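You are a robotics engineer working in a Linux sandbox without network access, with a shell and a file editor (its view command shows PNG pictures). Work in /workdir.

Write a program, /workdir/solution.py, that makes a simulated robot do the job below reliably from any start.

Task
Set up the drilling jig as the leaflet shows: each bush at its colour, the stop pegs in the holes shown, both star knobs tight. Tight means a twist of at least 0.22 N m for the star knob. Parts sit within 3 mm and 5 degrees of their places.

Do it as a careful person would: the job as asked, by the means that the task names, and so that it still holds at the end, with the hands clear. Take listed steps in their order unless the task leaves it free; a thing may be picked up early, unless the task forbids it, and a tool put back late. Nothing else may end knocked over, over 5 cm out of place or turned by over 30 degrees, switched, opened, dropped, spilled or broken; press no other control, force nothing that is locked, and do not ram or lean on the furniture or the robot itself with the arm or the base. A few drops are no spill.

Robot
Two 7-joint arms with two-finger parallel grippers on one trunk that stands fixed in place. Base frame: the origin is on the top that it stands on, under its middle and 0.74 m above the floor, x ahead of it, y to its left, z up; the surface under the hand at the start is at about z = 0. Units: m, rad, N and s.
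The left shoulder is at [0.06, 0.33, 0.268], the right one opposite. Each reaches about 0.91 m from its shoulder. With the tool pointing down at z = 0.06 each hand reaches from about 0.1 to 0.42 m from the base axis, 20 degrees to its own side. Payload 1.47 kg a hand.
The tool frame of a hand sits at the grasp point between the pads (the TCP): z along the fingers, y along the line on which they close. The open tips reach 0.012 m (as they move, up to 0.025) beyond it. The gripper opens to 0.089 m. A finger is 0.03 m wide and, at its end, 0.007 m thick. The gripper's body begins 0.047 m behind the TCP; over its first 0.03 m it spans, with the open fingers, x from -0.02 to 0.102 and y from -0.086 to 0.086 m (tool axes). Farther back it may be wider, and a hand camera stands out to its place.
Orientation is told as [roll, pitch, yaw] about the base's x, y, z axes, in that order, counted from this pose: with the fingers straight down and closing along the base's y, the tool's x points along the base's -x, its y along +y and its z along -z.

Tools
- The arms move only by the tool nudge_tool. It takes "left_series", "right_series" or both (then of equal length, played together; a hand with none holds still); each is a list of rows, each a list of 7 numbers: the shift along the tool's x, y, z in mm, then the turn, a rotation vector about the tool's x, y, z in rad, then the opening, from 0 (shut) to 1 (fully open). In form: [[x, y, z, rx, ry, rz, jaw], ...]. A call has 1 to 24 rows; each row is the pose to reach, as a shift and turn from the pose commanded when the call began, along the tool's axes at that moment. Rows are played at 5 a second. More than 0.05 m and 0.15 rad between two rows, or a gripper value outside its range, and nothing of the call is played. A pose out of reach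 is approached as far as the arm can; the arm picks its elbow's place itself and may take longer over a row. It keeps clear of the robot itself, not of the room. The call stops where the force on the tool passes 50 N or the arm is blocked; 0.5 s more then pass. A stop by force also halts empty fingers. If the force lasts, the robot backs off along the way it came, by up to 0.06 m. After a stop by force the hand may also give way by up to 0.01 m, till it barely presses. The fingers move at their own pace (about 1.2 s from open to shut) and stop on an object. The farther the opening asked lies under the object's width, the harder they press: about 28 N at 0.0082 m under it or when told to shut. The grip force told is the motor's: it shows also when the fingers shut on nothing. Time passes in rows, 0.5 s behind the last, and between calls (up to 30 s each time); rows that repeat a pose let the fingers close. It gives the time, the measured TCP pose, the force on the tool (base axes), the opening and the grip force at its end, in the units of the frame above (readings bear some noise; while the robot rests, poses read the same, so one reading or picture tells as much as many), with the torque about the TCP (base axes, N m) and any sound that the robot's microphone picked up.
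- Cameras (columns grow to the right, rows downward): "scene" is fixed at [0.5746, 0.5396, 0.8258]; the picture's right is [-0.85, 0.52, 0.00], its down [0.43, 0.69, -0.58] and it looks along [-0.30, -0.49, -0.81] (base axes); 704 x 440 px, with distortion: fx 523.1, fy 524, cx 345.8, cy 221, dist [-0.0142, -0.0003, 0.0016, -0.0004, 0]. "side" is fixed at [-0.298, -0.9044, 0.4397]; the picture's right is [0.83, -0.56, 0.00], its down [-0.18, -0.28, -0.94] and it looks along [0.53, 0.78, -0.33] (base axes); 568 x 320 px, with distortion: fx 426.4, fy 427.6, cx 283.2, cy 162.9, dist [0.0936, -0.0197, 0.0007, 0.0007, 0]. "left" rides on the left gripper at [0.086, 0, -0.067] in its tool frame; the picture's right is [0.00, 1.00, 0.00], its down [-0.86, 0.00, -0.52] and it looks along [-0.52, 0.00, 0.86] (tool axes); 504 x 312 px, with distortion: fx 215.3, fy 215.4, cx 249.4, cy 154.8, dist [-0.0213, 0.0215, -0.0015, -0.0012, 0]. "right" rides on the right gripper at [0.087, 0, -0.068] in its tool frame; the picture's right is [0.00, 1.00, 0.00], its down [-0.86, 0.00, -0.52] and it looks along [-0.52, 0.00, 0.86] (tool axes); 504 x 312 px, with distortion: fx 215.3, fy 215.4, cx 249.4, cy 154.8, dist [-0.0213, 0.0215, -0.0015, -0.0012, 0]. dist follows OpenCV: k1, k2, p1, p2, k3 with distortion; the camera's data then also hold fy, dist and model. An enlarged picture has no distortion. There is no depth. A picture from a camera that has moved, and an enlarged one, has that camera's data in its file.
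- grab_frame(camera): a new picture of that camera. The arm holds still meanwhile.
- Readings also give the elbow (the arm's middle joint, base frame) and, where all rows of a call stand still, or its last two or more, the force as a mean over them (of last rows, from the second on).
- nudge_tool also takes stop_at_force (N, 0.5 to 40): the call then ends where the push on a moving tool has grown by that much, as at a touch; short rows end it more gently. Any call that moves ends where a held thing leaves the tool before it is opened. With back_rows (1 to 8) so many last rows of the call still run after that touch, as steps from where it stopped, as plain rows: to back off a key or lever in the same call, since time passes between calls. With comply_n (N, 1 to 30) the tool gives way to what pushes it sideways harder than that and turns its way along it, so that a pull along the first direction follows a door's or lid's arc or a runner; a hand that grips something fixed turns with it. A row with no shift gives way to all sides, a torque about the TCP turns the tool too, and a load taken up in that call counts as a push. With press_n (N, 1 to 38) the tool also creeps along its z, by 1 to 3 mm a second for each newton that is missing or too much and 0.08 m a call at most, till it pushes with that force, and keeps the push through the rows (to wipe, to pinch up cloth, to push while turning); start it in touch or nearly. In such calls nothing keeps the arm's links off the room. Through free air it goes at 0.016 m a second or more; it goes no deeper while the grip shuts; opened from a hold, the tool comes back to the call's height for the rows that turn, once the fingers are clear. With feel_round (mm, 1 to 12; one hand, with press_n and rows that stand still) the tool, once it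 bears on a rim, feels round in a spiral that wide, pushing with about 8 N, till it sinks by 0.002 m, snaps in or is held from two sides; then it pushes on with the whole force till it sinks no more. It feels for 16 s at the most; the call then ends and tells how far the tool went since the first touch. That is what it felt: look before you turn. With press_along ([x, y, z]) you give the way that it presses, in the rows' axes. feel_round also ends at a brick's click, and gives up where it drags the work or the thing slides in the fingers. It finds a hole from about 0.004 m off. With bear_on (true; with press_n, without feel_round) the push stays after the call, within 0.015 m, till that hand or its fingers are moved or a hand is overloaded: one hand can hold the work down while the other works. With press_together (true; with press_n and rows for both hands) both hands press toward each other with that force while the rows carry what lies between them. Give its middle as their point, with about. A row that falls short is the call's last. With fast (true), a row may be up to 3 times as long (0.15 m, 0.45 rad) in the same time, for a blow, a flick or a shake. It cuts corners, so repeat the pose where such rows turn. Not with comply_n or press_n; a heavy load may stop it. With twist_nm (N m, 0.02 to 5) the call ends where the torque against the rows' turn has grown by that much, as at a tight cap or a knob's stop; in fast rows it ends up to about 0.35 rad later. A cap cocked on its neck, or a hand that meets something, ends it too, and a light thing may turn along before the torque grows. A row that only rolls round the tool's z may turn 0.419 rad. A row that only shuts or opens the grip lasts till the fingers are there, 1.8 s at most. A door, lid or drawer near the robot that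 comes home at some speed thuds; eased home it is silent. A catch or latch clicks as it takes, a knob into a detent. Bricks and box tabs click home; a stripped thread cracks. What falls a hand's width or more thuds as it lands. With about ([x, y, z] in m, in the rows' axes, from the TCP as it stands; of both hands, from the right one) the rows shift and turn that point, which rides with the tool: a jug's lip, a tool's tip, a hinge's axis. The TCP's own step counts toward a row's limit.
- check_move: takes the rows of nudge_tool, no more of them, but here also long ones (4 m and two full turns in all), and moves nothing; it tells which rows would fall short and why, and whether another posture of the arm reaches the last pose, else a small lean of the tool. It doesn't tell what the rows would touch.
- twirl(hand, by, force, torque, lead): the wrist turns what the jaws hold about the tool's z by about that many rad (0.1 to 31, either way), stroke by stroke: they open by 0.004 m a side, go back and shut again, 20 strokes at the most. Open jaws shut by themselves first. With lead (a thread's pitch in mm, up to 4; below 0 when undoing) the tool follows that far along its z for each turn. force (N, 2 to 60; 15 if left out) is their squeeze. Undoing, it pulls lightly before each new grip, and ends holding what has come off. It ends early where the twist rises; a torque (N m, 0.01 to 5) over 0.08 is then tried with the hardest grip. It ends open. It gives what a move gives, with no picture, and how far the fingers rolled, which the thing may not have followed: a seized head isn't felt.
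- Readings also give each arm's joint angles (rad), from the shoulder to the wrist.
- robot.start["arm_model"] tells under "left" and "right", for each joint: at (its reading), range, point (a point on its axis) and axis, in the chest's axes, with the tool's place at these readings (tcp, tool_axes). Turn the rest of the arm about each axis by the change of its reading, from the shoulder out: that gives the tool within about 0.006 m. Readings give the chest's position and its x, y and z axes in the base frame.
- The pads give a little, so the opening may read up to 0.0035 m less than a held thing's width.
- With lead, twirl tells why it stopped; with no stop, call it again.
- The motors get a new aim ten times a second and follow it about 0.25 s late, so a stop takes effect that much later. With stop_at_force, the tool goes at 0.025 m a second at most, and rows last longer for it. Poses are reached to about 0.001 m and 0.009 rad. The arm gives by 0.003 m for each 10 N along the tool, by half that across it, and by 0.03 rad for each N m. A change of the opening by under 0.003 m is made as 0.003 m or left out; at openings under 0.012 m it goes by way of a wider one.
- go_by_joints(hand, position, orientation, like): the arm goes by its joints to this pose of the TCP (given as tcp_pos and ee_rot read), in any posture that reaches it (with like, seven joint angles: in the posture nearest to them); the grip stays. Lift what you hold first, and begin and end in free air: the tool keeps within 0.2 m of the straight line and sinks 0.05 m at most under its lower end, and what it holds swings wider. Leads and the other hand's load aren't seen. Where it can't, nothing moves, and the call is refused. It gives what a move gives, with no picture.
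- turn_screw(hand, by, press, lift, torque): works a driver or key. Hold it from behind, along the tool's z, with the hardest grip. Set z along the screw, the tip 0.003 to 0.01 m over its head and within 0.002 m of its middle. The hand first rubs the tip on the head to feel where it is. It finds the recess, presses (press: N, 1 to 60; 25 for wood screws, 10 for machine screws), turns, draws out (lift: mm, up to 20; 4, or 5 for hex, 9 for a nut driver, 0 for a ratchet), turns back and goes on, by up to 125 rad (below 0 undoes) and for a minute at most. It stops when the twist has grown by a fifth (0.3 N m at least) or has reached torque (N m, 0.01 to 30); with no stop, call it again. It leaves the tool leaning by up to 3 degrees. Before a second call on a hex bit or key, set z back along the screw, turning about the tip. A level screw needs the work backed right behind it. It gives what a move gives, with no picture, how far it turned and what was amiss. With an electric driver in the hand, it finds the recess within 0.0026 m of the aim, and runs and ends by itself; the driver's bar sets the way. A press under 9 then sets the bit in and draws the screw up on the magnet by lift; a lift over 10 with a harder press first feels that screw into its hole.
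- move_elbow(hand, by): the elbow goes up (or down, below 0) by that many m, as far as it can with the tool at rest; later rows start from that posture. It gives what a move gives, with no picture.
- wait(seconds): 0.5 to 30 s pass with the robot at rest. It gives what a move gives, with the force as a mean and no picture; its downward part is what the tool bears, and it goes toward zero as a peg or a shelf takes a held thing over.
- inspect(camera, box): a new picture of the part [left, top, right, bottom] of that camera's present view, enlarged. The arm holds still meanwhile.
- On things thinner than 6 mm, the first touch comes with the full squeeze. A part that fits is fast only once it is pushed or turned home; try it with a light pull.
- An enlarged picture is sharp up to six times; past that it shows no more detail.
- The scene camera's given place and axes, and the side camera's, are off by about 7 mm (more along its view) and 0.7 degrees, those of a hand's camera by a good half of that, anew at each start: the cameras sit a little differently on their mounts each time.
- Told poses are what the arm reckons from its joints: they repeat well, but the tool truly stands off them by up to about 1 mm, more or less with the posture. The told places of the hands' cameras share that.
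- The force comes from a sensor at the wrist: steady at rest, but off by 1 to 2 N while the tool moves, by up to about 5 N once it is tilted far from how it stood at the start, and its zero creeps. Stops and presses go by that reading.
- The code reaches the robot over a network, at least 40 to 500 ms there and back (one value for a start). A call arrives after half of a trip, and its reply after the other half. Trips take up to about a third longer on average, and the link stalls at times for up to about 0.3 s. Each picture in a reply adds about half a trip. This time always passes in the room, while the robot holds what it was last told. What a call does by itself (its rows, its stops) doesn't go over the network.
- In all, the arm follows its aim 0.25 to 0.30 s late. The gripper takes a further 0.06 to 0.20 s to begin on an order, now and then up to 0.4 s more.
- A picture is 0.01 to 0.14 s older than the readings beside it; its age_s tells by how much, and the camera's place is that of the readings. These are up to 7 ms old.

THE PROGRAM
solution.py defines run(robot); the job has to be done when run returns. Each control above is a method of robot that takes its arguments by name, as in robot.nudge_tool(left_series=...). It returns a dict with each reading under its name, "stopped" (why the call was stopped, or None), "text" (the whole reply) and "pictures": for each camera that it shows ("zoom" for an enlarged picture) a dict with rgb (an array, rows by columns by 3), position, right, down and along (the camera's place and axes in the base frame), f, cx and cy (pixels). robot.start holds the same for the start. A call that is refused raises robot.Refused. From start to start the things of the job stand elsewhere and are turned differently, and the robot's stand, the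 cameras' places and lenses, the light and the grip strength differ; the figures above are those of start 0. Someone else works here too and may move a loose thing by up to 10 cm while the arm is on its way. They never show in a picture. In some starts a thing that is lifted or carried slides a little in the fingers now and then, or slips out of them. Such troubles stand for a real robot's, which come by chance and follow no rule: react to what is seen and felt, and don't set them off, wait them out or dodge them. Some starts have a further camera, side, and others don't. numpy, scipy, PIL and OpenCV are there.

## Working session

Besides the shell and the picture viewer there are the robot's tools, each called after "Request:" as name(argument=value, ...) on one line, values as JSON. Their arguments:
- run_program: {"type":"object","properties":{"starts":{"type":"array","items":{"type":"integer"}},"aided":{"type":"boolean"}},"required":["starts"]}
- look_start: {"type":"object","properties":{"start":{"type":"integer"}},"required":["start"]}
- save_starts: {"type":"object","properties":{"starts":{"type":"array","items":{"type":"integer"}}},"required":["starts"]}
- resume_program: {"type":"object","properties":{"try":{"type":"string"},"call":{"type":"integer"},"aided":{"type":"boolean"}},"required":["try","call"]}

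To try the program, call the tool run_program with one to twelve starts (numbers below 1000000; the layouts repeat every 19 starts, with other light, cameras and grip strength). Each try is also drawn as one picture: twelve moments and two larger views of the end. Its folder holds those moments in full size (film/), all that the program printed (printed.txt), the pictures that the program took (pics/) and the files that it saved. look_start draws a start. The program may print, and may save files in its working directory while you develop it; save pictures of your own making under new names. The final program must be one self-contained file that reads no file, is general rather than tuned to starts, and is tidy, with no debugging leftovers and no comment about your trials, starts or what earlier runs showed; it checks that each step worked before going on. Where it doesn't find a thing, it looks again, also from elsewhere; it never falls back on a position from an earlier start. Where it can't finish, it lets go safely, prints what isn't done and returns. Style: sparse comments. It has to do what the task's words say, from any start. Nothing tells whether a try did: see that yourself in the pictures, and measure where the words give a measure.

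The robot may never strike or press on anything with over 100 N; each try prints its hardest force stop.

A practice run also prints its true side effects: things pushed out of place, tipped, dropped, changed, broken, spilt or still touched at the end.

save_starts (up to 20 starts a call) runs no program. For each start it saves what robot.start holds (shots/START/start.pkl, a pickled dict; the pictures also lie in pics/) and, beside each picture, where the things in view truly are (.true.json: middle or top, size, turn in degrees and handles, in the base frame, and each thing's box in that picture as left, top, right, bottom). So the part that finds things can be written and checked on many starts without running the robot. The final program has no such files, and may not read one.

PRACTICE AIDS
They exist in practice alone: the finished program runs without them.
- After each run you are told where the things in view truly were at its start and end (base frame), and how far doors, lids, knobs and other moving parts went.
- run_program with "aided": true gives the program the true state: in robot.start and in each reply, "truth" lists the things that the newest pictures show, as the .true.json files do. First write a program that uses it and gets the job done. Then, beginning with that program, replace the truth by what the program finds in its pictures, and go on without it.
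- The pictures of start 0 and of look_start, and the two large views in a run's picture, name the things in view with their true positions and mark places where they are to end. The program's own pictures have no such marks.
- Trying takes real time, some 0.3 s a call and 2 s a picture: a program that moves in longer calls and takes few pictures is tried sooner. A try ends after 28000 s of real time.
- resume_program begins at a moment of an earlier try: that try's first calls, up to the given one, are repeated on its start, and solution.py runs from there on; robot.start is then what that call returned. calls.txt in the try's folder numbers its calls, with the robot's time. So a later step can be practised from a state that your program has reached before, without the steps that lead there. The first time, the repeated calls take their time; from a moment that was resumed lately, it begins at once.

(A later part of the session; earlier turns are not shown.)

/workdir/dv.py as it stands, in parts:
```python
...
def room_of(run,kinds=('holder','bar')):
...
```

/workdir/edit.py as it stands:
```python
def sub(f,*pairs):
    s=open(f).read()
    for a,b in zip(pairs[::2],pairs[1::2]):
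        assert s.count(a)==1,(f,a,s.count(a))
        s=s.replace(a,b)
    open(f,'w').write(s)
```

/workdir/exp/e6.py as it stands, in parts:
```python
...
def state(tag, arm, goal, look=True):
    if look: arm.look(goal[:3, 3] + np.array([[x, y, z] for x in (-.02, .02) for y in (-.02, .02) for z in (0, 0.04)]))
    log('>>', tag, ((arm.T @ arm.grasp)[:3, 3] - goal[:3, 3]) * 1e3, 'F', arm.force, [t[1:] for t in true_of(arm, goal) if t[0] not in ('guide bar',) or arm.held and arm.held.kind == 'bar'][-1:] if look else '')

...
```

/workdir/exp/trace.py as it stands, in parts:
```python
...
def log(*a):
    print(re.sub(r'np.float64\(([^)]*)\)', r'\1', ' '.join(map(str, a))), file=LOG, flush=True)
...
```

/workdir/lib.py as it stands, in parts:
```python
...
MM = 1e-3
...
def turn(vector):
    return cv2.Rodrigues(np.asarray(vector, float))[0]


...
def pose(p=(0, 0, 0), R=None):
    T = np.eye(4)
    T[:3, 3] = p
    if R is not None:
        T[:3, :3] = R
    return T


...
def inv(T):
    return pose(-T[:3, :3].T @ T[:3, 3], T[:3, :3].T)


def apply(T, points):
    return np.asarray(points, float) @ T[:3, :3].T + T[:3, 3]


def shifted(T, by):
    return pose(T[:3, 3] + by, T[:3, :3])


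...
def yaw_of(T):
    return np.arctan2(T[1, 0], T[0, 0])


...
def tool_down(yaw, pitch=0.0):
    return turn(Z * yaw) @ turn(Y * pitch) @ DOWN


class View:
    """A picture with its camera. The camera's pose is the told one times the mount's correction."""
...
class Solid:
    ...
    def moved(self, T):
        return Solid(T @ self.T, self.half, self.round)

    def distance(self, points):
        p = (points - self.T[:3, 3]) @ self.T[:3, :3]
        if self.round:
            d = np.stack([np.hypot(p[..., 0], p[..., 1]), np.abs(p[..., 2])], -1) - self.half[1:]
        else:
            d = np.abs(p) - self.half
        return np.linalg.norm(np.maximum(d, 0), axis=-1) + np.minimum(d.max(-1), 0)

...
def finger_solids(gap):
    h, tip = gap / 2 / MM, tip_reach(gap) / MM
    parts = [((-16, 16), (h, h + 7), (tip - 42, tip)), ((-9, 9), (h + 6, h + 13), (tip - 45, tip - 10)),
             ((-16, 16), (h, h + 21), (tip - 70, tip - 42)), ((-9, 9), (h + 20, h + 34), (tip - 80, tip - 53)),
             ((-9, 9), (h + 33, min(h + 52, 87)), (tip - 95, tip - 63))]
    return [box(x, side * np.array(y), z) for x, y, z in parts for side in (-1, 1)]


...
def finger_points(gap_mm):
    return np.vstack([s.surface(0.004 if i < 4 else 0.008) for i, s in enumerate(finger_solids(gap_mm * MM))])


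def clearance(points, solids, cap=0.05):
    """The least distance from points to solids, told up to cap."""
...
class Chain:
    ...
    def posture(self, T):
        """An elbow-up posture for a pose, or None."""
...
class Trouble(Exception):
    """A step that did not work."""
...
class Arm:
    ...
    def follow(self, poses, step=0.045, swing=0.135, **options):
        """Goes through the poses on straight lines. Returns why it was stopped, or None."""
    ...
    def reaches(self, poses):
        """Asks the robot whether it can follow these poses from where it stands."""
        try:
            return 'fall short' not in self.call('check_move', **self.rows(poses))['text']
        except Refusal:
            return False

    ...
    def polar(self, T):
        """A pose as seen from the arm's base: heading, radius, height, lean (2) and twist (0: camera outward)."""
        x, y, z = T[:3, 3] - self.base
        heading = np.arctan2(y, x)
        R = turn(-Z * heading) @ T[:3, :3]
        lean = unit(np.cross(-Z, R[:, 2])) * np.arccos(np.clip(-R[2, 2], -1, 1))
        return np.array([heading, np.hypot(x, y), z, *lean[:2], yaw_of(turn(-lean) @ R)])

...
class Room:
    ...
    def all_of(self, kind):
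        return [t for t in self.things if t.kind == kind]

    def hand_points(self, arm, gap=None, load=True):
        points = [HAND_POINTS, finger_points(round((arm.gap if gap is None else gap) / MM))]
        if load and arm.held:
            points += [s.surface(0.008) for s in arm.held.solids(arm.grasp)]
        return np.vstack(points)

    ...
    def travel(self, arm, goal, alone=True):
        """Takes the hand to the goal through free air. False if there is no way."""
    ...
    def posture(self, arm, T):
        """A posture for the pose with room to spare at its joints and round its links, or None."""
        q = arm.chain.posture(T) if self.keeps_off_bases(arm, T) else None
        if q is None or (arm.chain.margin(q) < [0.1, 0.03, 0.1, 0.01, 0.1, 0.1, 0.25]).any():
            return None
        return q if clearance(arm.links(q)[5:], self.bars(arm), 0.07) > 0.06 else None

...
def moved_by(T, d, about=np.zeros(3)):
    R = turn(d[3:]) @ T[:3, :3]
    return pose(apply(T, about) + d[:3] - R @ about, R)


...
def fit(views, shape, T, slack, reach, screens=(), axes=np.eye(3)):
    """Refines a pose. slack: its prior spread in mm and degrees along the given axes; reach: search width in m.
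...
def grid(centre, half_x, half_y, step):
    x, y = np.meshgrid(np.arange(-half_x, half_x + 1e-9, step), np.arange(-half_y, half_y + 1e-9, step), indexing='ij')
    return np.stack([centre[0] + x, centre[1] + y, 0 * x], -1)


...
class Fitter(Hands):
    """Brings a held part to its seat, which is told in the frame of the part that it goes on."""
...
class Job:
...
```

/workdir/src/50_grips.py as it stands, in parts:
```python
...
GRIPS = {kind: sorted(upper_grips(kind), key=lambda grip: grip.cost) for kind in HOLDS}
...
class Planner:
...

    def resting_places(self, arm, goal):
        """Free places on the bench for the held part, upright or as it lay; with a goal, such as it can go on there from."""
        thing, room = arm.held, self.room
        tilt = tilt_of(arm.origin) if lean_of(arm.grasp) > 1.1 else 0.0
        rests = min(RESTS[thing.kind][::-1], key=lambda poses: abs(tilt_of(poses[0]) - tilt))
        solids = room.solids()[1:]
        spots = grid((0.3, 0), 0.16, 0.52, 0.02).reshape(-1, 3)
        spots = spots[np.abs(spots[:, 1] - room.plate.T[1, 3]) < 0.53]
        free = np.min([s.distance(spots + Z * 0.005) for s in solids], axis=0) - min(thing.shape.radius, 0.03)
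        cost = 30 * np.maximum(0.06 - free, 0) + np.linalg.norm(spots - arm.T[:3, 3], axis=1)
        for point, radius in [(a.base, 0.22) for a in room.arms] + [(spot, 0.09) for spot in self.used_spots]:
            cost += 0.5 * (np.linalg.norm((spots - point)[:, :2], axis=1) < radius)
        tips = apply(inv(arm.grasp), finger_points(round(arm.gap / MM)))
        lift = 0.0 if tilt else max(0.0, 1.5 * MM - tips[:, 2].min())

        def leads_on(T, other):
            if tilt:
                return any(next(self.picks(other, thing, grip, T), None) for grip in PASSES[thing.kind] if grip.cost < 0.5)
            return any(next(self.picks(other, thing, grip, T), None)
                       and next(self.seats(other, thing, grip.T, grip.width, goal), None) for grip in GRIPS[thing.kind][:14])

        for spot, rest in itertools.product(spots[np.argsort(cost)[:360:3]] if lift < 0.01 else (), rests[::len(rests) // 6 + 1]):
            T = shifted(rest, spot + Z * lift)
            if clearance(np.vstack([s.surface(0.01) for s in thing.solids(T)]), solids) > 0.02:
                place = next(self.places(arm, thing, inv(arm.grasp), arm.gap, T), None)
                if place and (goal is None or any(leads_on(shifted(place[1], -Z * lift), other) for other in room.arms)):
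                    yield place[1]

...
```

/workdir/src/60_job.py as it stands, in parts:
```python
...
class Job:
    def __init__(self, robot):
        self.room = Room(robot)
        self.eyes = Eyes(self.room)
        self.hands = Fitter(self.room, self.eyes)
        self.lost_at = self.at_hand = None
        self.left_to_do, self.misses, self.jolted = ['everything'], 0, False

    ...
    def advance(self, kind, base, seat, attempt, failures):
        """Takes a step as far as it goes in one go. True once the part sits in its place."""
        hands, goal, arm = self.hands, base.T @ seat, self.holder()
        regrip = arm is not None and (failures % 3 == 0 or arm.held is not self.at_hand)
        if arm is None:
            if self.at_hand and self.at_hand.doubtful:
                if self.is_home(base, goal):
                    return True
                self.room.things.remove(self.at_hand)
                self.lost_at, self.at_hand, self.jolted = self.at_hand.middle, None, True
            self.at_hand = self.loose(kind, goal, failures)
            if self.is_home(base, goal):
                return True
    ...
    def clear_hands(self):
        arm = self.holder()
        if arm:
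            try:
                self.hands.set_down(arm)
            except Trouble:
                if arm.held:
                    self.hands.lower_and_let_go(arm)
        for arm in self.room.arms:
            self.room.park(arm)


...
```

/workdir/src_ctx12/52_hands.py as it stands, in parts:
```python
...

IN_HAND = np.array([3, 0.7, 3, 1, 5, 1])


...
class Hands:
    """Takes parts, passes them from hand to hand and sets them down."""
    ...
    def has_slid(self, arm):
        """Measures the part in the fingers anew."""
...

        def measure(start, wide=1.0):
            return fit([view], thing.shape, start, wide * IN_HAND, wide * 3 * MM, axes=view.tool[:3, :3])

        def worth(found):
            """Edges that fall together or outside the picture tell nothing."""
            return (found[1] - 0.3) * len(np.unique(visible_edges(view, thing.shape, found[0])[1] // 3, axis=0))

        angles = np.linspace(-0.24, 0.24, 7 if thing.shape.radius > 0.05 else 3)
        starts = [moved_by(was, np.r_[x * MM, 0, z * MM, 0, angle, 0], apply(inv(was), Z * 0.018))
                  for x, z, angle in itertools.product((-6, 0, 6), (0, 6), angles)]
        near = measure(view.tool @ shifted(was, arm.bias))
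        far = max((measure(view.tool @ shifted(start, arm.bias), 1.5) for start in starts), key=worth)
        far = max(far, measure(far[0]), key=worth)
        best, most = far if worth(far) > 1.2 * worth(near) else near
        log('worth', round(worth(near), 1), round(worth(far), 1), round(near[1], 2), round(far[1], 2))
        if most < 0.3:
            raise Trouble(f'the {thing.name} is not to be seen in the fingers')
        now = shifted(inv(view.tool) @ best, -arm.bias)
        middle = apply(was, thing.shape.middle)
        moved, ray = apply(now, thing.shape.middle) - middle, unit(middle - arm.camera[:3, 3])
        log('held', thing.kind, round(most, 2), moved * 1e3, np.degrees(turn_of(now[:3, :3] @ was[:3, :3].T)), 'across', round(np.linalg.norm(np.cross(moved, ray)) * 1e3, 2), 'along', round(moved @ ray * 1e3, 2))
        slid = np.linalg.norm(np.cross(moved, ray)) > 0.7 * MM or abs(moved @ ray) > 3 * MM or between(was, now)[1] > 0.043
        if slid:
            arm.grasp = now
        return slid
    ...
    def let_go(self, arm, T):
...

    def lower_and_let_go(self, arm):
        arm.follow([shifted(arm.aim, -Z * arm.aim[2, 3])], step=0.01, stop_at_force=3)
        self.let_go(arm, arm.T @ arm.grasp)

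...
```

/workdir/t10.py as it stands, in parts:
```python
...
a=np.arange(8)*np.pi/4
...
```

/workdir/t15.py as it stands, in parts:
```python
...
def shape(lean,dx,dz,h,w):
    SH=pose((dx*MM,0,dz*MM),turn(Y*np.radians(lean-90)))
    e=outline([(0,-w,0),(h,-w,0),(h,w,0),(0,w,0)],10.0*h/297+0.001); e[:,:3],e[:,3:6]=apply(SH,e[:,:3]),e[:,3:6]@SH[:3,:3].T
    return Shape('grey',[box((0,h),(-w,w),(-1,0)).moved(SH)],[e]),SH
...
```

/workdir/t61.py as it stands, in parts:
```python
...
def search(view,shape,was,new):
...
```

```bash
cd /workdir && cat > ed.py <<'EOF'
from edit import sub
sub('src/52_hands.py',
"""        def measure(start, wide=1.0):
            return fit([view], thing.shape, start, wide * IN_HAND, wide * 3 * MM, axes=view.tool[:3, :3])
""", """        def measure(start, slack=IN_HAND, reach=3 * MM):
            return fit([view], thing.shape, start, slack, reach, axes=view.tool[:3, :3])
""",
"""        angles = np.linspace(-0.24, 0.24, 7 if thing.shape.radius > 0.05 else 3)
        starts = [moved_by(was, np.r_[x * MM, 0, z * MM, 0, angle, 0], apply(inv(was), Z * 0.018))
                  for x, z, angle in itertools.product((-6, 0, 6), (0, 6), angles)]
        near = measure(view.tool @ shifted(was, arm.bias))
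        far = max((measure(view.tool @ shifted(start, arm.bias), 1.5) for start in starts), key=worth)
        far = max(far, measure(far[0]), key=worth)
        best, most = far if worth(far) > 1.2 * worth(near) else near
        log('worth', round(worth(near), 1), round(worth(far), 1), round(near[1], 2), round(far[1], 2))
        if most < 0.3:
""", """        def search(xs, zs, swing, slack):
            angles = np.arange(-swing, swing + 0.01, 0.08 if thing.shape.radius > 0.05 else 0.24)
            starts = [moved_by(was, np.r_[x * MM, 0, z * MM, 0, angle, 0], apply(inv(was), Z * 0.018))
                      for x, z, angle in itertools.product(xs, zs, angles)]
            found = max((measure(view.tool @ shifted(start, arm.bias), 1.5 * slack, 4.5 * MM) for start in starts), key=worth)
            return max(found, measure(found[0], slack), key=worth)

        near, far = measure(view.tool @ shifted(was, arm.bias)), search((-6, 0, 6), (0, 6), 0.24, IN_HAND)
        if max(near[1], far[1]) < 0.55:
            far = max(far, search((-8, 0, 8), (-18, -12, -6, 0, 6), 0.48, ASKEW), key=worth)
        best, most = far if worth(far) > 1.2 * worth(near) else near
        log('worth', round(worth(near), 1), round(worth(far), 1), round(near[1], 2), round(far[1], 2))
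        if most < 0.42:
""",
"IN_HAND = np.array([3, 0.7, 3, 1, 5, 1])\n", "IN_HAND, ASKEW = np.array([3, 0.7, 3, 1, 5, 1]), np.array([3, 1, 3, 4, 5, 2])\n",
"""    def lower_and_let_go(self, arm):
        arm.follow([shifted(arm.aim, -Z * arm.aim[2, 3])], step=0.01, stop_at_force=3)
""", """    def lay_down(self, arm):
        \"\"\"Lowers an awkwardly held part in an open place until something touches, and lets go.\"\"\"
        for T in itertools.islice(self.planner.open_places(arm), 8):
            if self.room.travel(arm, shifted(T, Z * 0.06)) and arm.reaches([T]):
                self.planner.used_spots.append(T[:3, 3])
                break
        arm.follow([shifted(arm.aim, -Z * arm.aim[2, 3])], step=3 * MM, stop_at_force=2.5)
""")
sub('src/50_grips.py',
"""    def resting_places(self, arm, goal):
""", """    def free_spots(self, arm, solids):
        \"\"\"Points on the bench for the held part, the open and near ones first.\"\"\"
        room = self.room
        spots = grid((0.3, 0), 0.16, 0.52, 0.02).reshape(-1, 3)
        spots = spots[np.abs(spots[:, 1] - room.plate.T[1, 3]) < 0.53]
        free = np.min([s.distance(spots + Z * 0.005) for s in solids], axis=0) - min(arm.held.shape.radius, 0.03)
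        cost = 30 * np.maximum(0.06 - free, 0) + np.linalg.norm(spots - arm.T[:3, 3], axis=1)
        for point, radius in [(a.base, 0.22) for a in room.arms] + [(spot, 0.09) for spot in self.used_spots]:
            cost += 0.5 * (np.linalg.norm((spots - point)[:, :2], axis=1) < radius)
        return spots[np.argsort(cost)[:360:3]]

    def open_places(self, arm):
        \"\"\"Upright tool poses at which the fingers or what they hold just touch the bare bench.\"\"\"
        room, solids, points = self.room, self.room.solids()[1:], self.room.hand_points(arm)[::3]
        for spot, twist in itertools.product(self.free_spots(arm, solids), (0, 0.8, -0.8, 1.6, -1.6)):
            T = pose(spot + Z * points[:, 2].max(), tool_down(arm.polar(pose(spot))[0] + np.pi + twist))
            if clearance(apply(T, points), solids) > 0.03 and room.posture(arm, T) is not None:
                yield T

    def resting_places(self, arm, goal):
""",
"""        solids = room.solids()[1:]
        spots = grid((0.3, 0), 0.16, 0.52, 0.02).reshape(-1, 3)
        spots = spots[np.abs(spots[:, 1] - room.plate.T[1, 3]) < 0.53]
        free = np.min([s.distance(spots + Z * 0.005) for s in solids], axis=0) - min(thing.shape.radius, 0.03)
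        cost = 30 * np.maximum(0.06 - free, 0) + np.linalg.norm(spots - arm.T[:3, 3], axis=1)
        for point, radius in [(a.base, 0.22) for a in room.arms] + [(spot, 0.09) for spot in self.used_spots]:
            cost += 0.5 * (np.linalg.norm((spots - point)[:, :2], axis=1) < radius)
        tips = apply(inv(arm.grasp), finger_points(round(arm.gap / MM)))
        lift = 0.0 if tilt else max(0.0, 1.5 * MM - tips[:, 2].min())
""", """        solids = room.solids()[1:]
        tips = apply(inv(arm.grasp), finger_points(round(arm.gap / MM)))
        lift = 0.0 if tilt else max(0.0, 1.5 * MM - tips[:, 2].min())
        spots = self.free_spots(arm, solids) if lift < (0.03 if thing.kind == 'washer' else 0.01) else ()
""",
"itertools.product(spots[np.argsort(cost)[:360:3]] if lift < 0.01 else (), rests[::len(rests) // 6 + 1])", "itertools.product(spots, rests[::len(rests) // 6 + 1])")
sub('src/60_job.py',
"self.left_to_do, self.misses, self.jolted = ['everything'], 0, False", "self.left_to_do, self.misses, self.held_for, self.jolted = ['everything'], 0, 0, False",
"""        regrip = arm is not None and (failures % 3 == 0 or arm.held is not self.at_hand)
""", """        self.held_for = self.held_for + 1 if arm else 0
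        if self.held_for > 3:
            hands.lay_down(arm)
            raise Trouble('a part had to be laid down to be taken anew')
        regrip = arm is not None and (failures % 3 == 0 or arm.held is not self.at_hand)
""",
"self.hands.lower_and_let_go(arm)", "self.hands.lay_down(arm)")
EOF
python3 ed.py && ./mk exp/trace.py && cat > t1.py <<'EOF'
from dv import *
import json,time
from PIL import Image
lib.log=print
room,E=room_of('031_start276',None); arm=room.arms[0]; H=Fitter(room,E)
def load(n,run='036_start305'):
    d=json.load(open(f'runs/{run}/pics/{n}_zoom.json')); d['rgb']=np.array(Image.open(f'runs/{run}/pics/{n}_zoom.png').convert('RGB'))
    v=View(d,pose((0.0041,0,0))); v.tool=v.told@inv(arm.camera); v.screens=[s.moved(v.tool) for s in finger_solids(0.0235)]; return v
arm.held=room.all_of('washer')[0]; arm.width=0.024; arm.bias=np.zeros(3); arm.state['left_finger_gap']=0.0235; arm.origin=arm.held.T
for n in (311,342,374,388):
    v=load(n); arm.look=lambda *a:v; arm.grasp=inv(GRIPS['washer'][0].T); t=time.time()
    try: print(n,H.has_slid(arm),time.time()-t)
    except Trouble as e: print(n,e)
    if n==311:
        goal=room.plate.T@pose(np.array([10,100,62])*MM); t=time.time()
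        print([T[:3,3] for T in itertools.islice(H.planner.resting_places(arm,goal),3)],[T[:3,3] for T in itertools.islice(H.planner.resting_places(arm,None),3)], time.time()-t)
        print([T[:3,3] for T in itertools.islice(H.planner.open_places(arm),8)], time.time()-t)
EOF
python3 t1.py
```

```text
2444 solution.py
FOUND holder 0.83 [ 422.01 -154.76   11.  ] tilt 0 yaw 0
FOUND bar 0.93 [380.36 450.66  27.  ] tilt 0 yaw -2
FOUND washer 0.94 [177.25 425.49  23.25] tilt 0 yaw 0
FOUND washer 0.85 [179.12 473.49  23.25] tilt 0 yaw 0
FOUND fence 0.93 [ 161.83 -193.26   25.24] tilt 0 yaw 104
FOUND riser 0.91 [236.34 226.68  15.  ] tilt 0 yaw -2
FOUND riser 0.9 [131.27 190.97  15.  ] tilt 0 yaw 32
FOUND knob 0.77 [173.46   5.9   18.5 ] tilt 0 yaw 47
FOUND knob 0.87 [246.8  -42.71  18.5 ] tilt 0 yaw 44
FOUND red 0.91 [ 397.58 -135.31   28.7 ] tilt 0 yaw 0
FOUND yellow 0.9 [397.69 -55.24  28.7 ] tilt 0 yaw 0
FOUND green 0.79 [ 589.04 -203.95   20.2 ] tilt 0 yaw 0
FOUND blue 0.77 [ 498.3  -101.87   20.2 ] tilt 0 yaw 0
FOUND peg 0.73 [ 528.35 -290.43   22.95] tilt 0 yaw 0
FOUND peg 0.73 [ 357.34 -334.29   22.95] tilt 0 yaw 0
worth -13.6 36.0 0.12 0.79
held washer 0.79 [ -6.37  -0.22 -14.25] [ 4.88 13.62  0.29] across 14.5 along -5.79
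311 True 1.5387372970581055
[] [array([0.28, 0.42, 0.02]), array([0.2 , 0.12, 0.02]), array([0.18, 0.1 , 0.02])] 8.97009801864624
[array([0.28, 0.42, 0.03]), array([0.28, 0.42, 0.03]), array([0.28, 0.42, 0.03]), array([0.28, 0.42, 0.03]), array([0.28, 0.42, 0.03]), array([0.2 , 0.12, 0.03]), array([0.2 , 0.12, 0.03]), array([0.2 , 0.12, 0.03])] 9.005190134048462
worth -16.5 45.1 0.08 0.91
held washer 0.91 [ -6.31  -0.2  -14.31] [ 4.83 13.63  0.29] across 14.49 along -5.87
342 True 1.5011951923370361
worth -18.3 46.8 0.05 0.93
held washer 0.93 [ -6.54  -0.21 -14.13] [ 4.76 13.51 -0.05] across 14.54 along -5.58
374 True 1.6186084747314453
worth -8.9 44.6 0.09 0.9
held washer 0.9 [ -6.36  -0.2  -14.27] [ 4.82 13.61  0.28] across 14.51 along -5.81
388 True 1.6496942043304443
```

```bash
cd /workdir && cat > ed.py <<'EOF'
from edit import sub
sub('src/50_grips.py',
"""        for spot, twist in itertools.product(self.free_spots(arm, solids), (0, 0.8, -0.8, 1.6, -1.6)):
            T = pose(spot + Z * points[:, 2].max(), tool_down(arm.polar(pose(spot))[0] + np.pi + twist))
            if clearance(apply(T, points), solids) > 0.03 and room.posture(arm, T) is not None:
                yield T
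""", """        for spot in self.free_spots(arm, solids):
            for twist in (0, 0.8, -0.8, 1.6, -1.6):
                T = pose(spot + Z * points[:, 2].max(), tool_down(arm.polar(pose(spot))[0] + np.pi + twist))
                if clearance(apply(T, points), solids) > 0.03 and room.posture(arm, T) is not None:
                    yield T
                    break
""")
sub('src/52_hands.py', "step=3 * MM, stop_at_force=2.5)\n        self.let_go(arm, arm.T @ arm.grasp)", "step=3 * MM, stop_at_force=3.5)\n        log('>> laid down', arm.T[:3, 3] * 1e3)\n        self.let_go(arm, arm.T @ arm.grasp)")
EOF
python3 ed.py; cat runs/036_start305/pics/000_left.json | cut -c1-80
cat > exp/unseen.py <<'EOF'
FATE = {}; RNG = []
_has_slid = Hands.has_slid
def has_slid(self, arm):
    if FATE.get('now') and not arm.is_empty:
        raise Trouble('unseen for practice')
    return _has_slid(self, arm)
Hands.has_slid = has_slid
_lay = Hands.lay_down
def lay_down(self, arm):
    FATE['now'] = False
    _lay(self, arm)
Hands.lay_down = lay_down
def screw_down(self, arm, goal):
    arm.held.tight = True; arm.width = 0.04
    self.let_go(arm, pose(goal[:3, 3] + Z * 0.008, turn(Z * yaw_of(arm.T @ arm.grasp))))
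Fitter.screw_down = screw_down
_settle = Fitter.settle
Fitter.settle = lambda self, arm, thing, base, goal: True if thing.kind == 'knob' and thing.tight else _settle(self, arm, thing, base, goal)
_do = Job.do
def do(self, kind, base_kind, place):
    lens = self.room.arms[0].lens
    if not RNG: RNG.append(np.random.default_rng(int(lens['rgb'].sum())))
    p = {'washer': 0.5, 'bar': 0.6, 'fence': 0.5, 'riser': 0.25, 'knob': 0.3, 'peg': 0.25}.get(kind, 0.2)
    FATE['now'] = RNG[0].random() < p and np.abs(np.array(lens['position']) - P305).max() > 2e-4
    _do(self, kind, base_kind, place); log('RESULT ok', kind)
Job.do = do
EOF
python3 -c "
import json; print('P305 =', json.load(open('runs/036_start305/pics/000_left.json'))['position'])" >> exp/unseen.py; tail -1 exp/unseen.py; ./mk exp/trace.py exp/unseen.py
```

```text
{"position": [0.2955, 0.0843, 0.4301], "right": [-0.0025, 1.0, 0.0012], "down": 
P305 = [0.2955, 0.0843, 0.4301]
2476 solution.py
```

Request:
run_program(starts=[305,304,306,307,308,310,312,314], aided=true)

```text
start 305: the program ran to its end; ended at 1392 s after 804 calls; force stops 0; side effects: none; picture: runs/037_start305/film.png
truly, at the start (base frame, m): pinned fence middle [0.361, -0.116, 0.009], turned 104.0 degrees; red drill bush middle [0.216, -0.32, 0.013], turned -106.0 degrees; yellow drill bush middle [0.209, -0.175, 0.013], turned 61.0 degrees; green drill bush middle [0.393, -0.382, 0.01], turned 76.0 degrees; blue drill bush middle [0.24, -0.226, 0.013], turned -179.0 degrees; guide bar middle [0.298, 0.298, 0.027], turned -91.0 degrees; riser block middle [0.16, 0.258, 0.015], turned 119.0 degrees; wide washer middle [0.215, 0.392, 0.023], turned -84.0 degrees; brass stop peg middle [0.2, -0.492, 0.016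], turned -174.0 degrees; riser block middle [0.112, 0.012, 0.015], turned 78.0 degrees; wide washer middle [0.22, 0.344, 0.023], turned -84.0 degrees; brass stop peg middle [0.227, -0.448, 0.016], turned -68.0 degrees; star knob middle [0.104, -0.116, 0.013], turned 169.0 degrees; star knob middle [0.117, -0.404, 0.013], turned 89.0 degrees; leaflet middle [0.519, -0.024, 0.133], turned -88.0 degrees; bush holder middle [0.322, -0.305, 0.011], turned -90.0 degrees
truly, at the end (base frame, m): pinned fence middle [0.287, 0.0, 0.024], turned -90.0 degrees; red drill bush middle [0.265, 0.054, 0.062], turned -166.0 degrees; yellow drill bush middle [0.265, 0.018, 0.062], turned 46.0 degrees; green drill bush middle [0.266, -0.018, 0.062], turned 165.0 degrees; blue drill bush middle [0.266, -0.054, 0.062], turned -89.0 degrees; guide bar middle [0.265, 0.0, 0.055], turned -90.0 degrees; riser block middle [0.265, -0.1, 0.033], turned 90.0 degrees; wide washer middle [0.266, -0.1, 0.063], turned -172.0 degrees; brass stop peg middle [0.213, -0.04, 0.02], turned -150.0 degrees; riser block middle [0.265, 0.1, 0.033], turned 0.0 degrees; wide washer middle [0.265, 0.1, 0.063], turned -71.0 degrees; brass stop peg middle [0.213, 0.08, 0.02], turned 138.0 degrees; star knob middle [0.265, 0.1, 0.084], turned 134.0 degrees; star knob middle [0.265, -0.1, 0.084], turned 134.0 degrees
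The jig is set up.

start 304: the program ran to its end; ended at 1624 s after 1121 calls; force stops 0; side effects: none; picture: runs/037_start304/film.png
truly, at the start (base frame, m): pinned fence middle [0.355, -0.446, 0.019], turned 177.0 degrees; red drill bush middle [0.357, -0.27, 0.022], turned -88.0 degrees; yellow drill bush middle [0.416, -0.09, 0.013], turned -71.0 degrees; green drill bush middle [0.359, -0.31, 0.022], turned -88.0 degrees; blue drill bush middle [0.255, -0.223, 0.013], turned -108.0 degrees; guide bar middle [0.394, 0.267, 0.027], turned -100.0 degrees; riser block middle [0.079, 0.208, 0.015], turned -76.0 degrees; wide washer middle [0.187, 0.376, 0.023], turned -106.0 degrees; brass stop peg middle [0.203, -0.428, 0.016], turned 141.0 degrees; riser block middle [0.127, -0.021, 0.015], turned 115.0 degrees; wide washer middle [0.173, 0.329, 0.023], turned -106.0 degrees; brass stop peg middle [0.278, -0.365, 0.016], turned 126.0 degrees; star knob middle [0.103, -0.228, 0.013], turned -45.0 degrees; star knob middle [0.223, -0.308, 0.013], turned 132.0 degrees; leaflet middle [0.564, -0.032, 0.133], turned -93.0 degrees; bush holder middle [0.382, -0.289, 0.011], turned -88.0 degrees
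truly, at the end (base frame, m): pinned fence middle [0.337, 0.0, 0.024], turned -90.0 degrees; red drill bush middle [0.315, 0.054, 0.062], turned -91.0 degrees; yellow drill bush middle [0.315, 0.018, 0.062], turned -41.0 degrees; green drill bush middle [0.315, -0.018, 0.062], turned -8.0 degrees; blue drill bush middle [0.315, -0.054, 0.062], turned -62.0 degrees; guide bar middle [0.315, 0.0, 0.055], turned -90.0 degrees; riser block middle [0.315, 0.1, 0.033], turned -90.0 degrees; wide washer middle [0.315, 0.1, 0.063], turned 171.0 degrees; brass stop peg middle [0.263, -0.04, 0.02], turned -59.0 degrees; riser block middle [0.315, -0.1, 0.033], turned 91.0 degrees; wide washer middle [0.315, -0.1, 0.063], turned -156.0 degrees; brass stop peg middle [0.263, 0.08, 0.02], turned -29.0 degrees; star knob middle [0.315, 0.1, 0.084], turned -106.0 degrees; star knob middle [0.315, -0.1, 0.084], turned 14.0 degrees
Trying again: unseen for practice.
Trying again: unseen for practice.
Trying again: unseen for practice.
Trying again: unseen for practice.
Trying again: a part had to be laid down to be taken anew.
Trying again: the riser block is no longer where it was.
Trying again: unseen for practice.
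Trying again: unseen for practice.
Trying again: unseen for practice.
Trying again: unseen for practice.
Trying again: a part had to be laid down to be taken anew.
Trying again: unseen for practice.
Trying again: unseen for practice.
Trying again: unseen for practice.
Trying again: unseen for practice.
Trying again: a part had to be laid down to be taken anew.
Trying again: unseen for practice.
Trying again: unseen for practice.
Trying again: unseen for practice.
Trying again: unseen for practice.
Trying again: a part had to be laid down to be taken anew.
Trying again: unseen for practice.
Trying again: unseen for practice.
Trying again: unseen for practice.
Trying again: unseen for practice.
Trying again: a part had to be laid down to be taken anew.
The jig is set up.

start 306: the program ran to its end; ended at 1738 s after 1220 calls; force stops 0; side effects: none; picture: runs/037_start306/film.png
truly, at the start (base frame, m): pinned fence middle [0.479, -0.336, 0.019], turned -84.0 degrees; red drill bush middle [0.398, -0.435, 0.022], turned -90.0 degrees; yellow drill bush middle [0.346, -0.332, 0.013], turned -51.0 degrees; green drill bush middle [0.562, -0.38, 0.013], turned -173.0 degrees; blue drill bush middle [0.455, -0.205, 0.013], turned -143.0 degrees; guide bar middle [0.461, 0.12, 0.027], turned -89.0 degrees; riser block middle [0.141, 0.214, 0.015], turned 175.0 degrees; wide washer middle [0.168, 0.128, 0.023], turned -92.0 degrees; brass stop peg middle [0.294, -0.573, 0.016], turned -177.0 degrees; riser block middle [0.146, -0.136, 0.015], turned -111.0 degrees; wide washer middle [0.167, 0.08, 0.023], turned -92.0 degrees; brass stop peg middle [0.559, -0.475, 0.016], turned 46.0 degrees; star knob middle [0.23, -0.295, 0.013],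 turned -46.0 degrees; star knob middle [0.266, -0.47, 0.013], turned -43.0 degrees; bush holder middle [0.422, -0.455, 0.011], turned -90.0 degrees; leaflet middle [0.611, -0.133, 0.133], turned -90.0 degrees
truly, at the end (base frame, m): pinned fence middle [0.387, -0.15, 0.024], turned 90.0 degrees; red drill bush middle [0.366, -0.096, 0.062], turned -89.0 degrees; yellow drill bush middle [0.366, -0.132, 0.062], turned -129.0 degrees; green drill bush middle [0.365, -0.168, 0.062], turned -96.0 degrees; blue drill bush middle [0.365, -0.204, 0.062], turned 13.0 degrees; guide bar middle [0.365, -0.15, 0.055], turned -90.0 degrees; riser block middle [0.365, -0.25, 0.033], turned 0.0 degrees; wide washer middle [0.365, -0.25, 0.063], turned -158.0 degrees; brass stop peg middle [0.313, -0.19, 0.02], turned -151.0 degrees; riser block middle [0.366, -0.05, 0.033], turned 179.0 degrees; wide washer middle [0.364, -0.05, 0.063], turned -92.0 degrees; brass stop peg middle [0.313, -0.07, 0.02], turned 75.0 degrees; star knob middle [0.365, -0.05, 0.084], turned -166.0 degrees; star knob middle [0.365, -0.25, 0.084], turned -46.0 degrees
Trying again: the fingers missed the riser block.
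Trying again: unseen for practice.
Trying again: unseen for practice.
Trying again: unseen for practice.
Trying again: unseen for practice.
Trying again: a part had to be laid down to be taken anew.
Trying again: unseen for practice.
Trying again: unseen for practice.
Trying again: unseen for practice.
Trying again: unseen for practice.
Trying again: a part had to be laid down to be taken anew.
Trying again: the right arm was stopped on its way: stopped (right hand): the held thing left the tool; the commanded pose is now the measured one.
Trying again: unseen for practice.
Trying again: unseen for practice.
Trying again: unseen for practice.
Trying again: unseen for practice.
Trying again: a part had to be laid down to be taken anew.
Trying again: the blue bush is no longer where it was.
Trying again: no grip on the blue bush can be reached.
Trying again: no grip on the blue bush can be reached.
Trying again: the blue bush had to be drawn into the open.
Trying again: no grip on the blue bush can be reached.
Trying again: no grip on the blue bush can be reached.
Trying again: the blue bush had to be drawn into the open.
Trying again: no grip on the blue bush can be reached.
Trying again: no grip on the blue bush can be reached.
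Trying again: the blue bush had to be drawn into the open.
The jig is set up.

start 307: the program ran to its end; ended at 1673 s after 1051 calls; force stops 1, the hardest at 50 N; side effects: none; picture: runs/037_start307/film.png
truly, at the start (base frame, m): pinned fence middle [0.59, -0.402, 0.019], turned -165.0 degrees; red drill bush middle [0.398, -0.235, 0.022], turned -90.0 degrees; yellow drill bush middle [0.344, -0.164, 0.013], turned 113.0 degrees; green drill bush middle [0.361, -0.329, 0.013], turned -176.0 degrees; blue drill bush middle [0.405, -0.103, 0.013], turned 126.0 degrees; guide bar middle [0.397, 0.351, 0.027], turned -95.0 degrees; riser block middle [0.542, 0.307, 0.015], turned 152.0 degrees; wide washer middle [0.277, 0.337, 0.023], turned -51.0 degrees; brass stop peg middle [0.294, -0.315, 0.016], turned 148.0 degrees; riser block middle [0.192, 0.161, 0.015], turned -80.0 degrees; wide washer middle [0.308, 0.3, 0.023], turned -51.0 degrees; brass stop peg middle [0.325, -0.241, 0.016], turned -41.0 degrees; star knob middle [0.204, -0.02, 0.013], turned 121.0 degrees; star knob middle [0.199, -0.155, 0.013], turned 156.0 degrees; leaflet middle [0.611, -0.007, 0.133], turned -93.0 degrees; bush holder middle [0.422, -0.255, 0.011], turned -90.0 degrees
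truly, at the end (base frame, m): pinned fence middle [0.387, 0.05, 0.024], turned -90.0 degrees; red drill bush middle [0.365, 0.104, 0.062], turned -30.0 degrees; yellow drill bush middle [0.365, 0.069, 0.062], turned 174.0 degrees; green drill bush middle [0.365, 0.033, 0.062], turned -131.0 degrees; blue drill bush middle [0.365, -0.004, 0.062], turned -54.0 degrees; guide bar middle [0.365, 0.05, 0.055], turned -90.0 degrees; riser block middle [0.365, -0.05, 0.033], turned 0.0 degrees; wide washer middle [0.365, -0.05, 0.063], turned -99.0 degrees; brass stop peg middle [0.313, 0.01, 0.02], turned -138.0 degrees; riser block middle [0.366, 0.15, 0.033], turned -90.0 degrees; wide washer middle [0.365, 0.15, 0.063], turned 32.0 degrees; brass stop peg middle [0.313, 0.13, 0.02], turned 139.0 degrees; star knob middle [0.365, 0.15, 0.084], turned 74.0 degrees; star knob middle [0.365, -0.05, 0.084], turned -166.0 degrees
Trying again: unseen for practice.
Trying again: unseen for practice.
Trying again: unseen for practice.
Trying again: unseen for practice.
Trying again: a part had to be laid down to be taken anew.
Trying again: the riser block is no longer where it was.
Trying again: unseen for practice.
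Trying again: unseen for practice.
Trying again: unseen for practice.
Trying again: unseen for practice.
Trying again: a part had to be laid down to be taken anew.
Trying again: unseen for practice.
Trying again: unseen for practice.
Trying again: unseen for practice.
Trying again: unseen for practice.
Trying again: a part had to be laid down to be taken anew.
Trying again: unseen for practice.
Trying again: unseen for practice.
Trying again: unseen for practice.
Trying again: unseen for practice.
Trying again: a part had to be laid down to be taken anew.
The jig is set up.

start 308: the program ran to its end; ended at 1717 s after 1033 calls; force stops 0; side effects: none; picture: runs/037_start308/film.png
truly, at the start (base frame, m): pinned fence middle [0.236, -0.424, 0.019], turned -86.0 degrees; red drill bush middle [0.514, -0.281, 0.013], turned 153.0 degrees; yellow drill bush middle [0.398, -0.196, 0.022], turned 117.0 degrees; green drill bush middle [0.398, -0.275, 0.022], turned -90.0 degrees; blue drill bush middle [0.482, -0.178, 0.013], turned 72.0 degrees; guide bar middle [0.437, 0.304, 0.027], turned -84.0 degrees; riser block middle [0.298, 0.442, 0.015], turned 164.0 degrees; wide washer middle [0.288, 0.333, 0.023], turned -107.0 degrees; brass stop peg middle [0.539, -0.425, 0.016], turned 8.0 degrees; riser block middle [0.138, 0.051, 0.015], turned -70.0 degrees; wide washer middle [0.275, 0.287, 0.023], turned -107.0 degrees; brass stop peg middle [0.569, -0.325, 0.016], turned 87.0 degrees; star knob middle [0.241, -0.142, 0.013], turned -128.0 degrees; star knob middle [0.252, -0.224, 0.013], turned -59.0 degrees; leaflet middle [0.62, 0.022, 0.133], turned -93.0 degrees; bush holder middle [0.422, -0.255, 0.011], turned -90.0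 degrees
truly, at the end (base frame, m): pinned fence middle [0.387, 0.05, 0.024], turned 90.0 degrees; red drill bush middle [0.365, 0.104, 0.062], turned -132.0 degrees; yellow drill bush middle [0.365, 0.068, 0.062], turned 177.0 degrees; green drill bush middle [0.365, 0.032, 0.062], turned -30.0 degrees; blue drill bush middle [0.365, -0.004, 0.062], turned 162.0 degrees; guide bar middle [0.365, 0.05, 0.055], turned -90.0 degrees; riser block middle [0.365, 0.15, 0.033], turned 1.0 degrees; wide washer middle [0.365, -0.05, 0.063], turned -156.0 degrees; brass stop peg middle [0.313, 0.01, 0.02], turned 5.0 degrees; riser block middle [0.365, -0.05, 0.033], turned -180.0 degrees; wide washer middle [0.365, 0.15, 0.063], turned -39.0 degrees; brass stop peg middle [0.313, 0.13, 0.02], turned -79.0 degrees; star knob middle [0.365, 0.15, 0.084], turned -166.0 degrees; star knob middle [0.365, -0.05, 0.084], turned -46.0 degrees
Trying again: unseen for practice.
Trying again: unseen for practice.
Trying again: unseen for practice.
Trying again: unseen for practice.
Trying again: a part had to be laid down to be taken anew.
Trying again: unseen for practice.
Trying again: unseen for practice.
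Trying again: unseen for practice.
Trying again: unseen for practice.
Trying again: a part had to be laid down to be taken anew.
Trying again: unseen for practice.
Trying again: unseen for practice.
Trying again: unseen for practice.
Trying again: unseen for practice.
Trying again: a part had to be laid down to be taken anew.
Trying again: unseen for practice.
Trying again: unseen for practice.
Trying again: unseen for practice.
Trying again: unseen for practice.
Trying again: a part had to be laid down to be taken anew.
The jig is set up.

start 310: the program ran to its end; ended at 1714 s after 1261 calls; force stops 0; side effects: none; picture: runs/037_start310/film.png
truly, at the start (base frame, m): pinned fence middle [0.155, -0.16, 0.019], turned -55.0 degrees; red drill bush middle [0.357, -0.119, 0.013], turned -171.0 degrees; yellow drill bush middle [0.218, 0.016, 0.013], turned 79.0 degrees; green drill bush middle [0.332, -0.035, 0.013], turned 127.0 degrees; blue drill bush middle [0.425, -0.004, 0.013], turned -55.0 degrees; guide bar middle [0.404, 0.463, 0.027], turned -94.0 degrees; riser block middle [0.485, 0.412, 0.015], turned 79.0 degrees; wide washer middle [0.19, 0.49, 0.023], turned -118.0 degrees; brass stop peg middle [0.349, -0.203, 0.016], turned 139.0 degrees; riser block middle [0.189, 0.219, 0.015], turned -85.0 degrees; wide washer middle [0.168, 0.447, 0.023], turned -118.0 degrees; brass stop peg middle [0.35, -0.266, 0.016], turned -69.0 degrees; star knob middle [0.14, -0.023, 0.013], turned -167.0 degrees; star knob middle [0.278, -0.175, 0.013], turned 176.0 degrees; leaflet middle [0.614, 0.125, 0.133], turned -87.0 degrees; bar rest middle [0.404, 0.463, 0.01], turned -94.0 degrees
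truly, at the end (base frame, m): pinned fence middle [0.387, 0.15, 0.024], turned -90.0 degrees; red drill bush middle [0.365, 0.204, 0.062], turned 103.0 degrees; yellow drill bush middle [0.365, 0.168, 0.062], turned 116.0 degrees; green drill bush middle [0.365, 0.132, 0.062], turned 112.0 degrees; blue drill bush middle [0.365, 0.096, 0.062], turned -56.0 degrees; guide bar middle [0.364, 0.15, 0.055], turned -90.0 degrees; riser block middle [0.365, 0.05, 0.033], turned 0.0 degrees; wide washer middle [0.365, 0.25, 0.063], turned 74.0 degrees; brass stop peg middle [0.313, 0.11, 0.02], turned 104.0 degrees; riser block middle [0.366, 0.25, 0.033], turned -90.0 degrees; wide washer middle [0.365, 0.05, 0.063], turned 158.0 degrees; brass stop peg middle [0.313, 0.23, 0.02], turned 122.0 degrees; star knob middle [0.365, 0.25, 0.084], turned -166.0 degrees; star knob middle [0.365, 0.05, 0.084], turned 134.0 degrees
Trying again: unseen for practice.
Trying again: unseen for practice.
Trying again: unseen for practice.
Trying again: unseen for practice.
Trying again: a part had to be laid down to be taken anew.
Trying again: unseen for practice.
Trying again: unseen for practice.
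Trying again: unseen for practice.
Trying again: unseen for practice.
Trying again: a part had to be laid down to be taken anew.
Trying again: the left arm was stopped on its way: stopped (left hand): the held thing left the tool; the commanded pose is now the measured one.
Trying again: unseen for practice.
Trying again: unseen for practice.
Trying again: unseen for practice.
Trying again: unseen for practice.
Trying again: a part had to be laid down to be taken anew.
Trying again: unseen for practice.
Trying again: unseen for practice.
Trying again: unseen for practice.
Trying again: the left arm was stopped on its way: stopped (left hand): the held thing left the tool; the commanded pose is now the measured one.
Trying again: unseen for practice.
Trying again: unseen for practice.
Trying again: unseen for practice.
Trying again: unseen for practice.
Trying again: a part had to be laid down to be taken anew.
Trying again: the right arm was stopped on its way: stopped (right hand): the held thing left the tool; the commanded pose is now the measured one.
Trying again: unseen for practice.
Trying again: unseen for practice.
Trying again: unseen for practice.
Trying again: unseen for practice.
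Trying again: a part had to be laid down to be taken anew.
The jig is set up.

start 312: the program ran to its end; ended at 1909 s after 1323 calls; force stops 0; side effects: none; picture: runs/037_start312/film.png
truly, at the start (base frame, m): pinned fence middle [0.505, -0.14, 0.019], turned 172.0 degrees; red drill bush middle [0.305, -0.171, 0.01], turned -136.0 degrees; yellow drill bush middle [0.195, 0.034, 0.013], turned 101.0 degrees; green drill bush middle [0.305, -0.26, 0.013], turned 39.0 degrees; blue drill bush middle [0.291, -0.114, 0.013], turned -97.0 degrees; guide bar middle [0.345, 0.387, 0.027], turned -86.0 degrees; riser block middle [0.142, 0.22, 0.015], turned -16.0 degrees; brass stop peg middle [0.233, -0.315, 0.016], turned 27.0 degrees; riser block middle [0.211, 0.283, 0.015], turned 67.0 degrees; wide washer middle [0.161, 0.394, 0.023], turned -91.0 degrees; brass stop peg middle [0.432, -0.41, 0.016], turned 145.0 degrees; star knob middle [0.204, -0.115, 0.013], turned -80.0 degrees; star knob middle [0.152, -0.216, 0.013], turned 152.0 degrees; leaflet middle [0.548, 0.163, 0.133], turned -82.0 degrees; bush holder middle [0.379, -0.197, 0.011], turned -89.0 degrees; bar rest middle [0.345, 0.387, 0.01], turned -86.0 degrees
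truly, at the end (base frame, m): pinned fence middle [0.337, 0.1, 0.024], turned -90.0 degrees; red drill bush middle [0.315, 0.154, 0.062], turned 134.0 degrees; yellow drill bush middle [0.315, 0.118, 0.062], turned 102.0 degrees; green drill bush middle [0.315, 0.082, 0.062], turned 115.0 degrees; blue drill bush middle [0.315, 0.046, 0.062], turned -66.0 degrees; guide bar middle [0.315, 0.1, 0.055], turned -90.0 degrees; riser block middle [0.316, 0.0, 0.033], turned 0.0 degrees; wide washer middle [0.315, 0.0, 0.063], turned 165.0 degrees; brass stop peg middle [0.263, 0.18, 0.02], turned -122.0 degrees; riser block middle [0.315, 0.2, 0.033], turned -180.0 degrees; wide washer middle [0.315, 0.2, 0.063], turned -143.0 degrees; brass stop peg middle [0.263, 0.06, 0.02], turned -105.0 degrees; star knob middle [0.315, 0.0, 0.084], turned -106.0 degrees; star knob middle [0.315, 0.2, 0.084], turned 74.0 degrees
Trying again: unseen for practice.
Trying again: unseen for practice.
Trying again: unseen for practice.
Trying again: unseen for practice.
Trying again: a part had to be laid down to be taken anew.
Trying again: unseen for practice.
Trying again: unseen for practice.
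Trying again: unseen for practice.
Trying again: unseen for practice.
Trying again: a part had to be laid down to be taken anew.
Trying again: unseen for practice.
Trying again: unseen for practice.
Trying again: unseen for practice.
Trying again: unseen for practice.
Trying again: a part had to be laid down to be taken anew.
Trying again: unseen for practice.
Trying again: unseen for practice.
Trying again: unseen for practice.
Trying again: unseen for practice.
Trying again: a part had to be laid down to be taken anew.
Trying again: unseen for practice.
Trying again: unseen for practice.
Trying again: unseen for practice.
Trying again: unseen for practice.
Trying again: a part had to be laid down to be taken anew.
Trying again: unseen for practice.
Trying again: unseen for practice.
Trying again: unseen for practice.
Trying again: unseen for practice.
Trying again: a part had to be laid down to be taken anew.
Trying again: unseen for practice.
Trying again: unseen for practice.
Trying again: unseen for practice.
Trying again: unseen for practice.
Trying again: a part had to be laid down to be taken anew.
Trying again: unseen for practice.
Trying again: unseen for practice.
Trying again: unseen for practice.
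Trying again: unseen for practice.
Trying again: a part had to be laid down to be taken anew.
The jig is set up.

start 314: the program ran to its end; ended at 1374 s after 1018 calls; force stops 0; side effects: none; picture: runs/037_start314/film.png
truly, at the start (base frame, m): pinned fence middle [0.162, -0.193, 0.019], turned 14.0 degrees; red drill bush middle [0.398, -0.135, 0.022], turned -90.0 degrees; yellow drill bush middle [0.398, -0.055, 0.022], turned -90.0 degrees; green drill bush middle [0.59, -0.204, 0.013], turned -125.0 degrees; blue drill bush middle [0.499, -0.102, 0.013], turned 101.0 degrees; guide bar middle [0.38, 0.45, 0.027], turned -92.0 degrees; riser block middle [0.236, 0.227, 0.015], turned 88.0 degrees; brass stop peg middle [0.528, -0.29, 0.016], turned -148.0 degrees; riser block middle [0.131, 0.191, 0.015], turned -148.0 degrees; brass stop peg middle [0.357, -0.334, 0.016], turned 145.0 degrees; star knob middle [0.173, 0.005, 0.013], turned 107.0 degrees; star knob middle [0.247, -0.042, 0.013], turned -76.0 degrees; leaflet middle [0.591, 0.22, 0.133], turned -93.0 degrees; bush holder middle [0.422, -0.155, 0.011], turned -90.0 degrees; bar rest middle [0.38, 0.45, 0.01], turned -92.0 degrees
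truly, at the end (base frame, m): pinned fence middle [0.387, 0.15, 0.024], turned -90.0 degrees; red drill bush middle [0.365, 0.204, 0.062], turned 152.0 degrees; yellow drill bush middle [0.365, 0.169, 0.062], turned -120.0 degrees; green drill bush middle [0.365, 0.133, 0.062], turned -65.0 degrees; blue drill bush middle [0.365, 0.097, 0.062], turned 177.0 degrees; guide bar middle [0.365, 0.151, 0.055], turned -90.0 degrees; riser block middle [0.365, 0.25, 0.033], turned 90.0 degrees; wide washer middle [0.364, 0.05, 0.063], turned -177.0 degrees; brass stop peg middle [0.313, 0.23, 0.02], turned 48.0 degrees; riser block middle [0.365, 0.05, 0.033], turned -180.0 degrees; brass stop peg middle [0.313, 0.11, 0.02], turned 129.0 degrees; star knob middle [0.365, 0.05, 0.084], turned 134.0 degrees; star knob middle [0.365, 0.25, 0.084], turned -46.0 degrees
Trying again: unseen for practice.
Trying again: unseen for practice.
Trying again: unseen for practice.
Trying again: unseen for practice.
Trying again: a part had to be laid down to be taken anew.
Trying again: unseen for practice.
Trying again: unseen for practice.
Trying again: unseen for practice.
Trying again: unseen for practice.
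Trying again: a part had to be laid down to be taken anew.
Trying again: the red bush could not be lifted.
Trying again: the left arm was stopped on its way: stopped (left hand): the held thing left the tool; the commanded pose is now the measured one.
The jig is set up.
```

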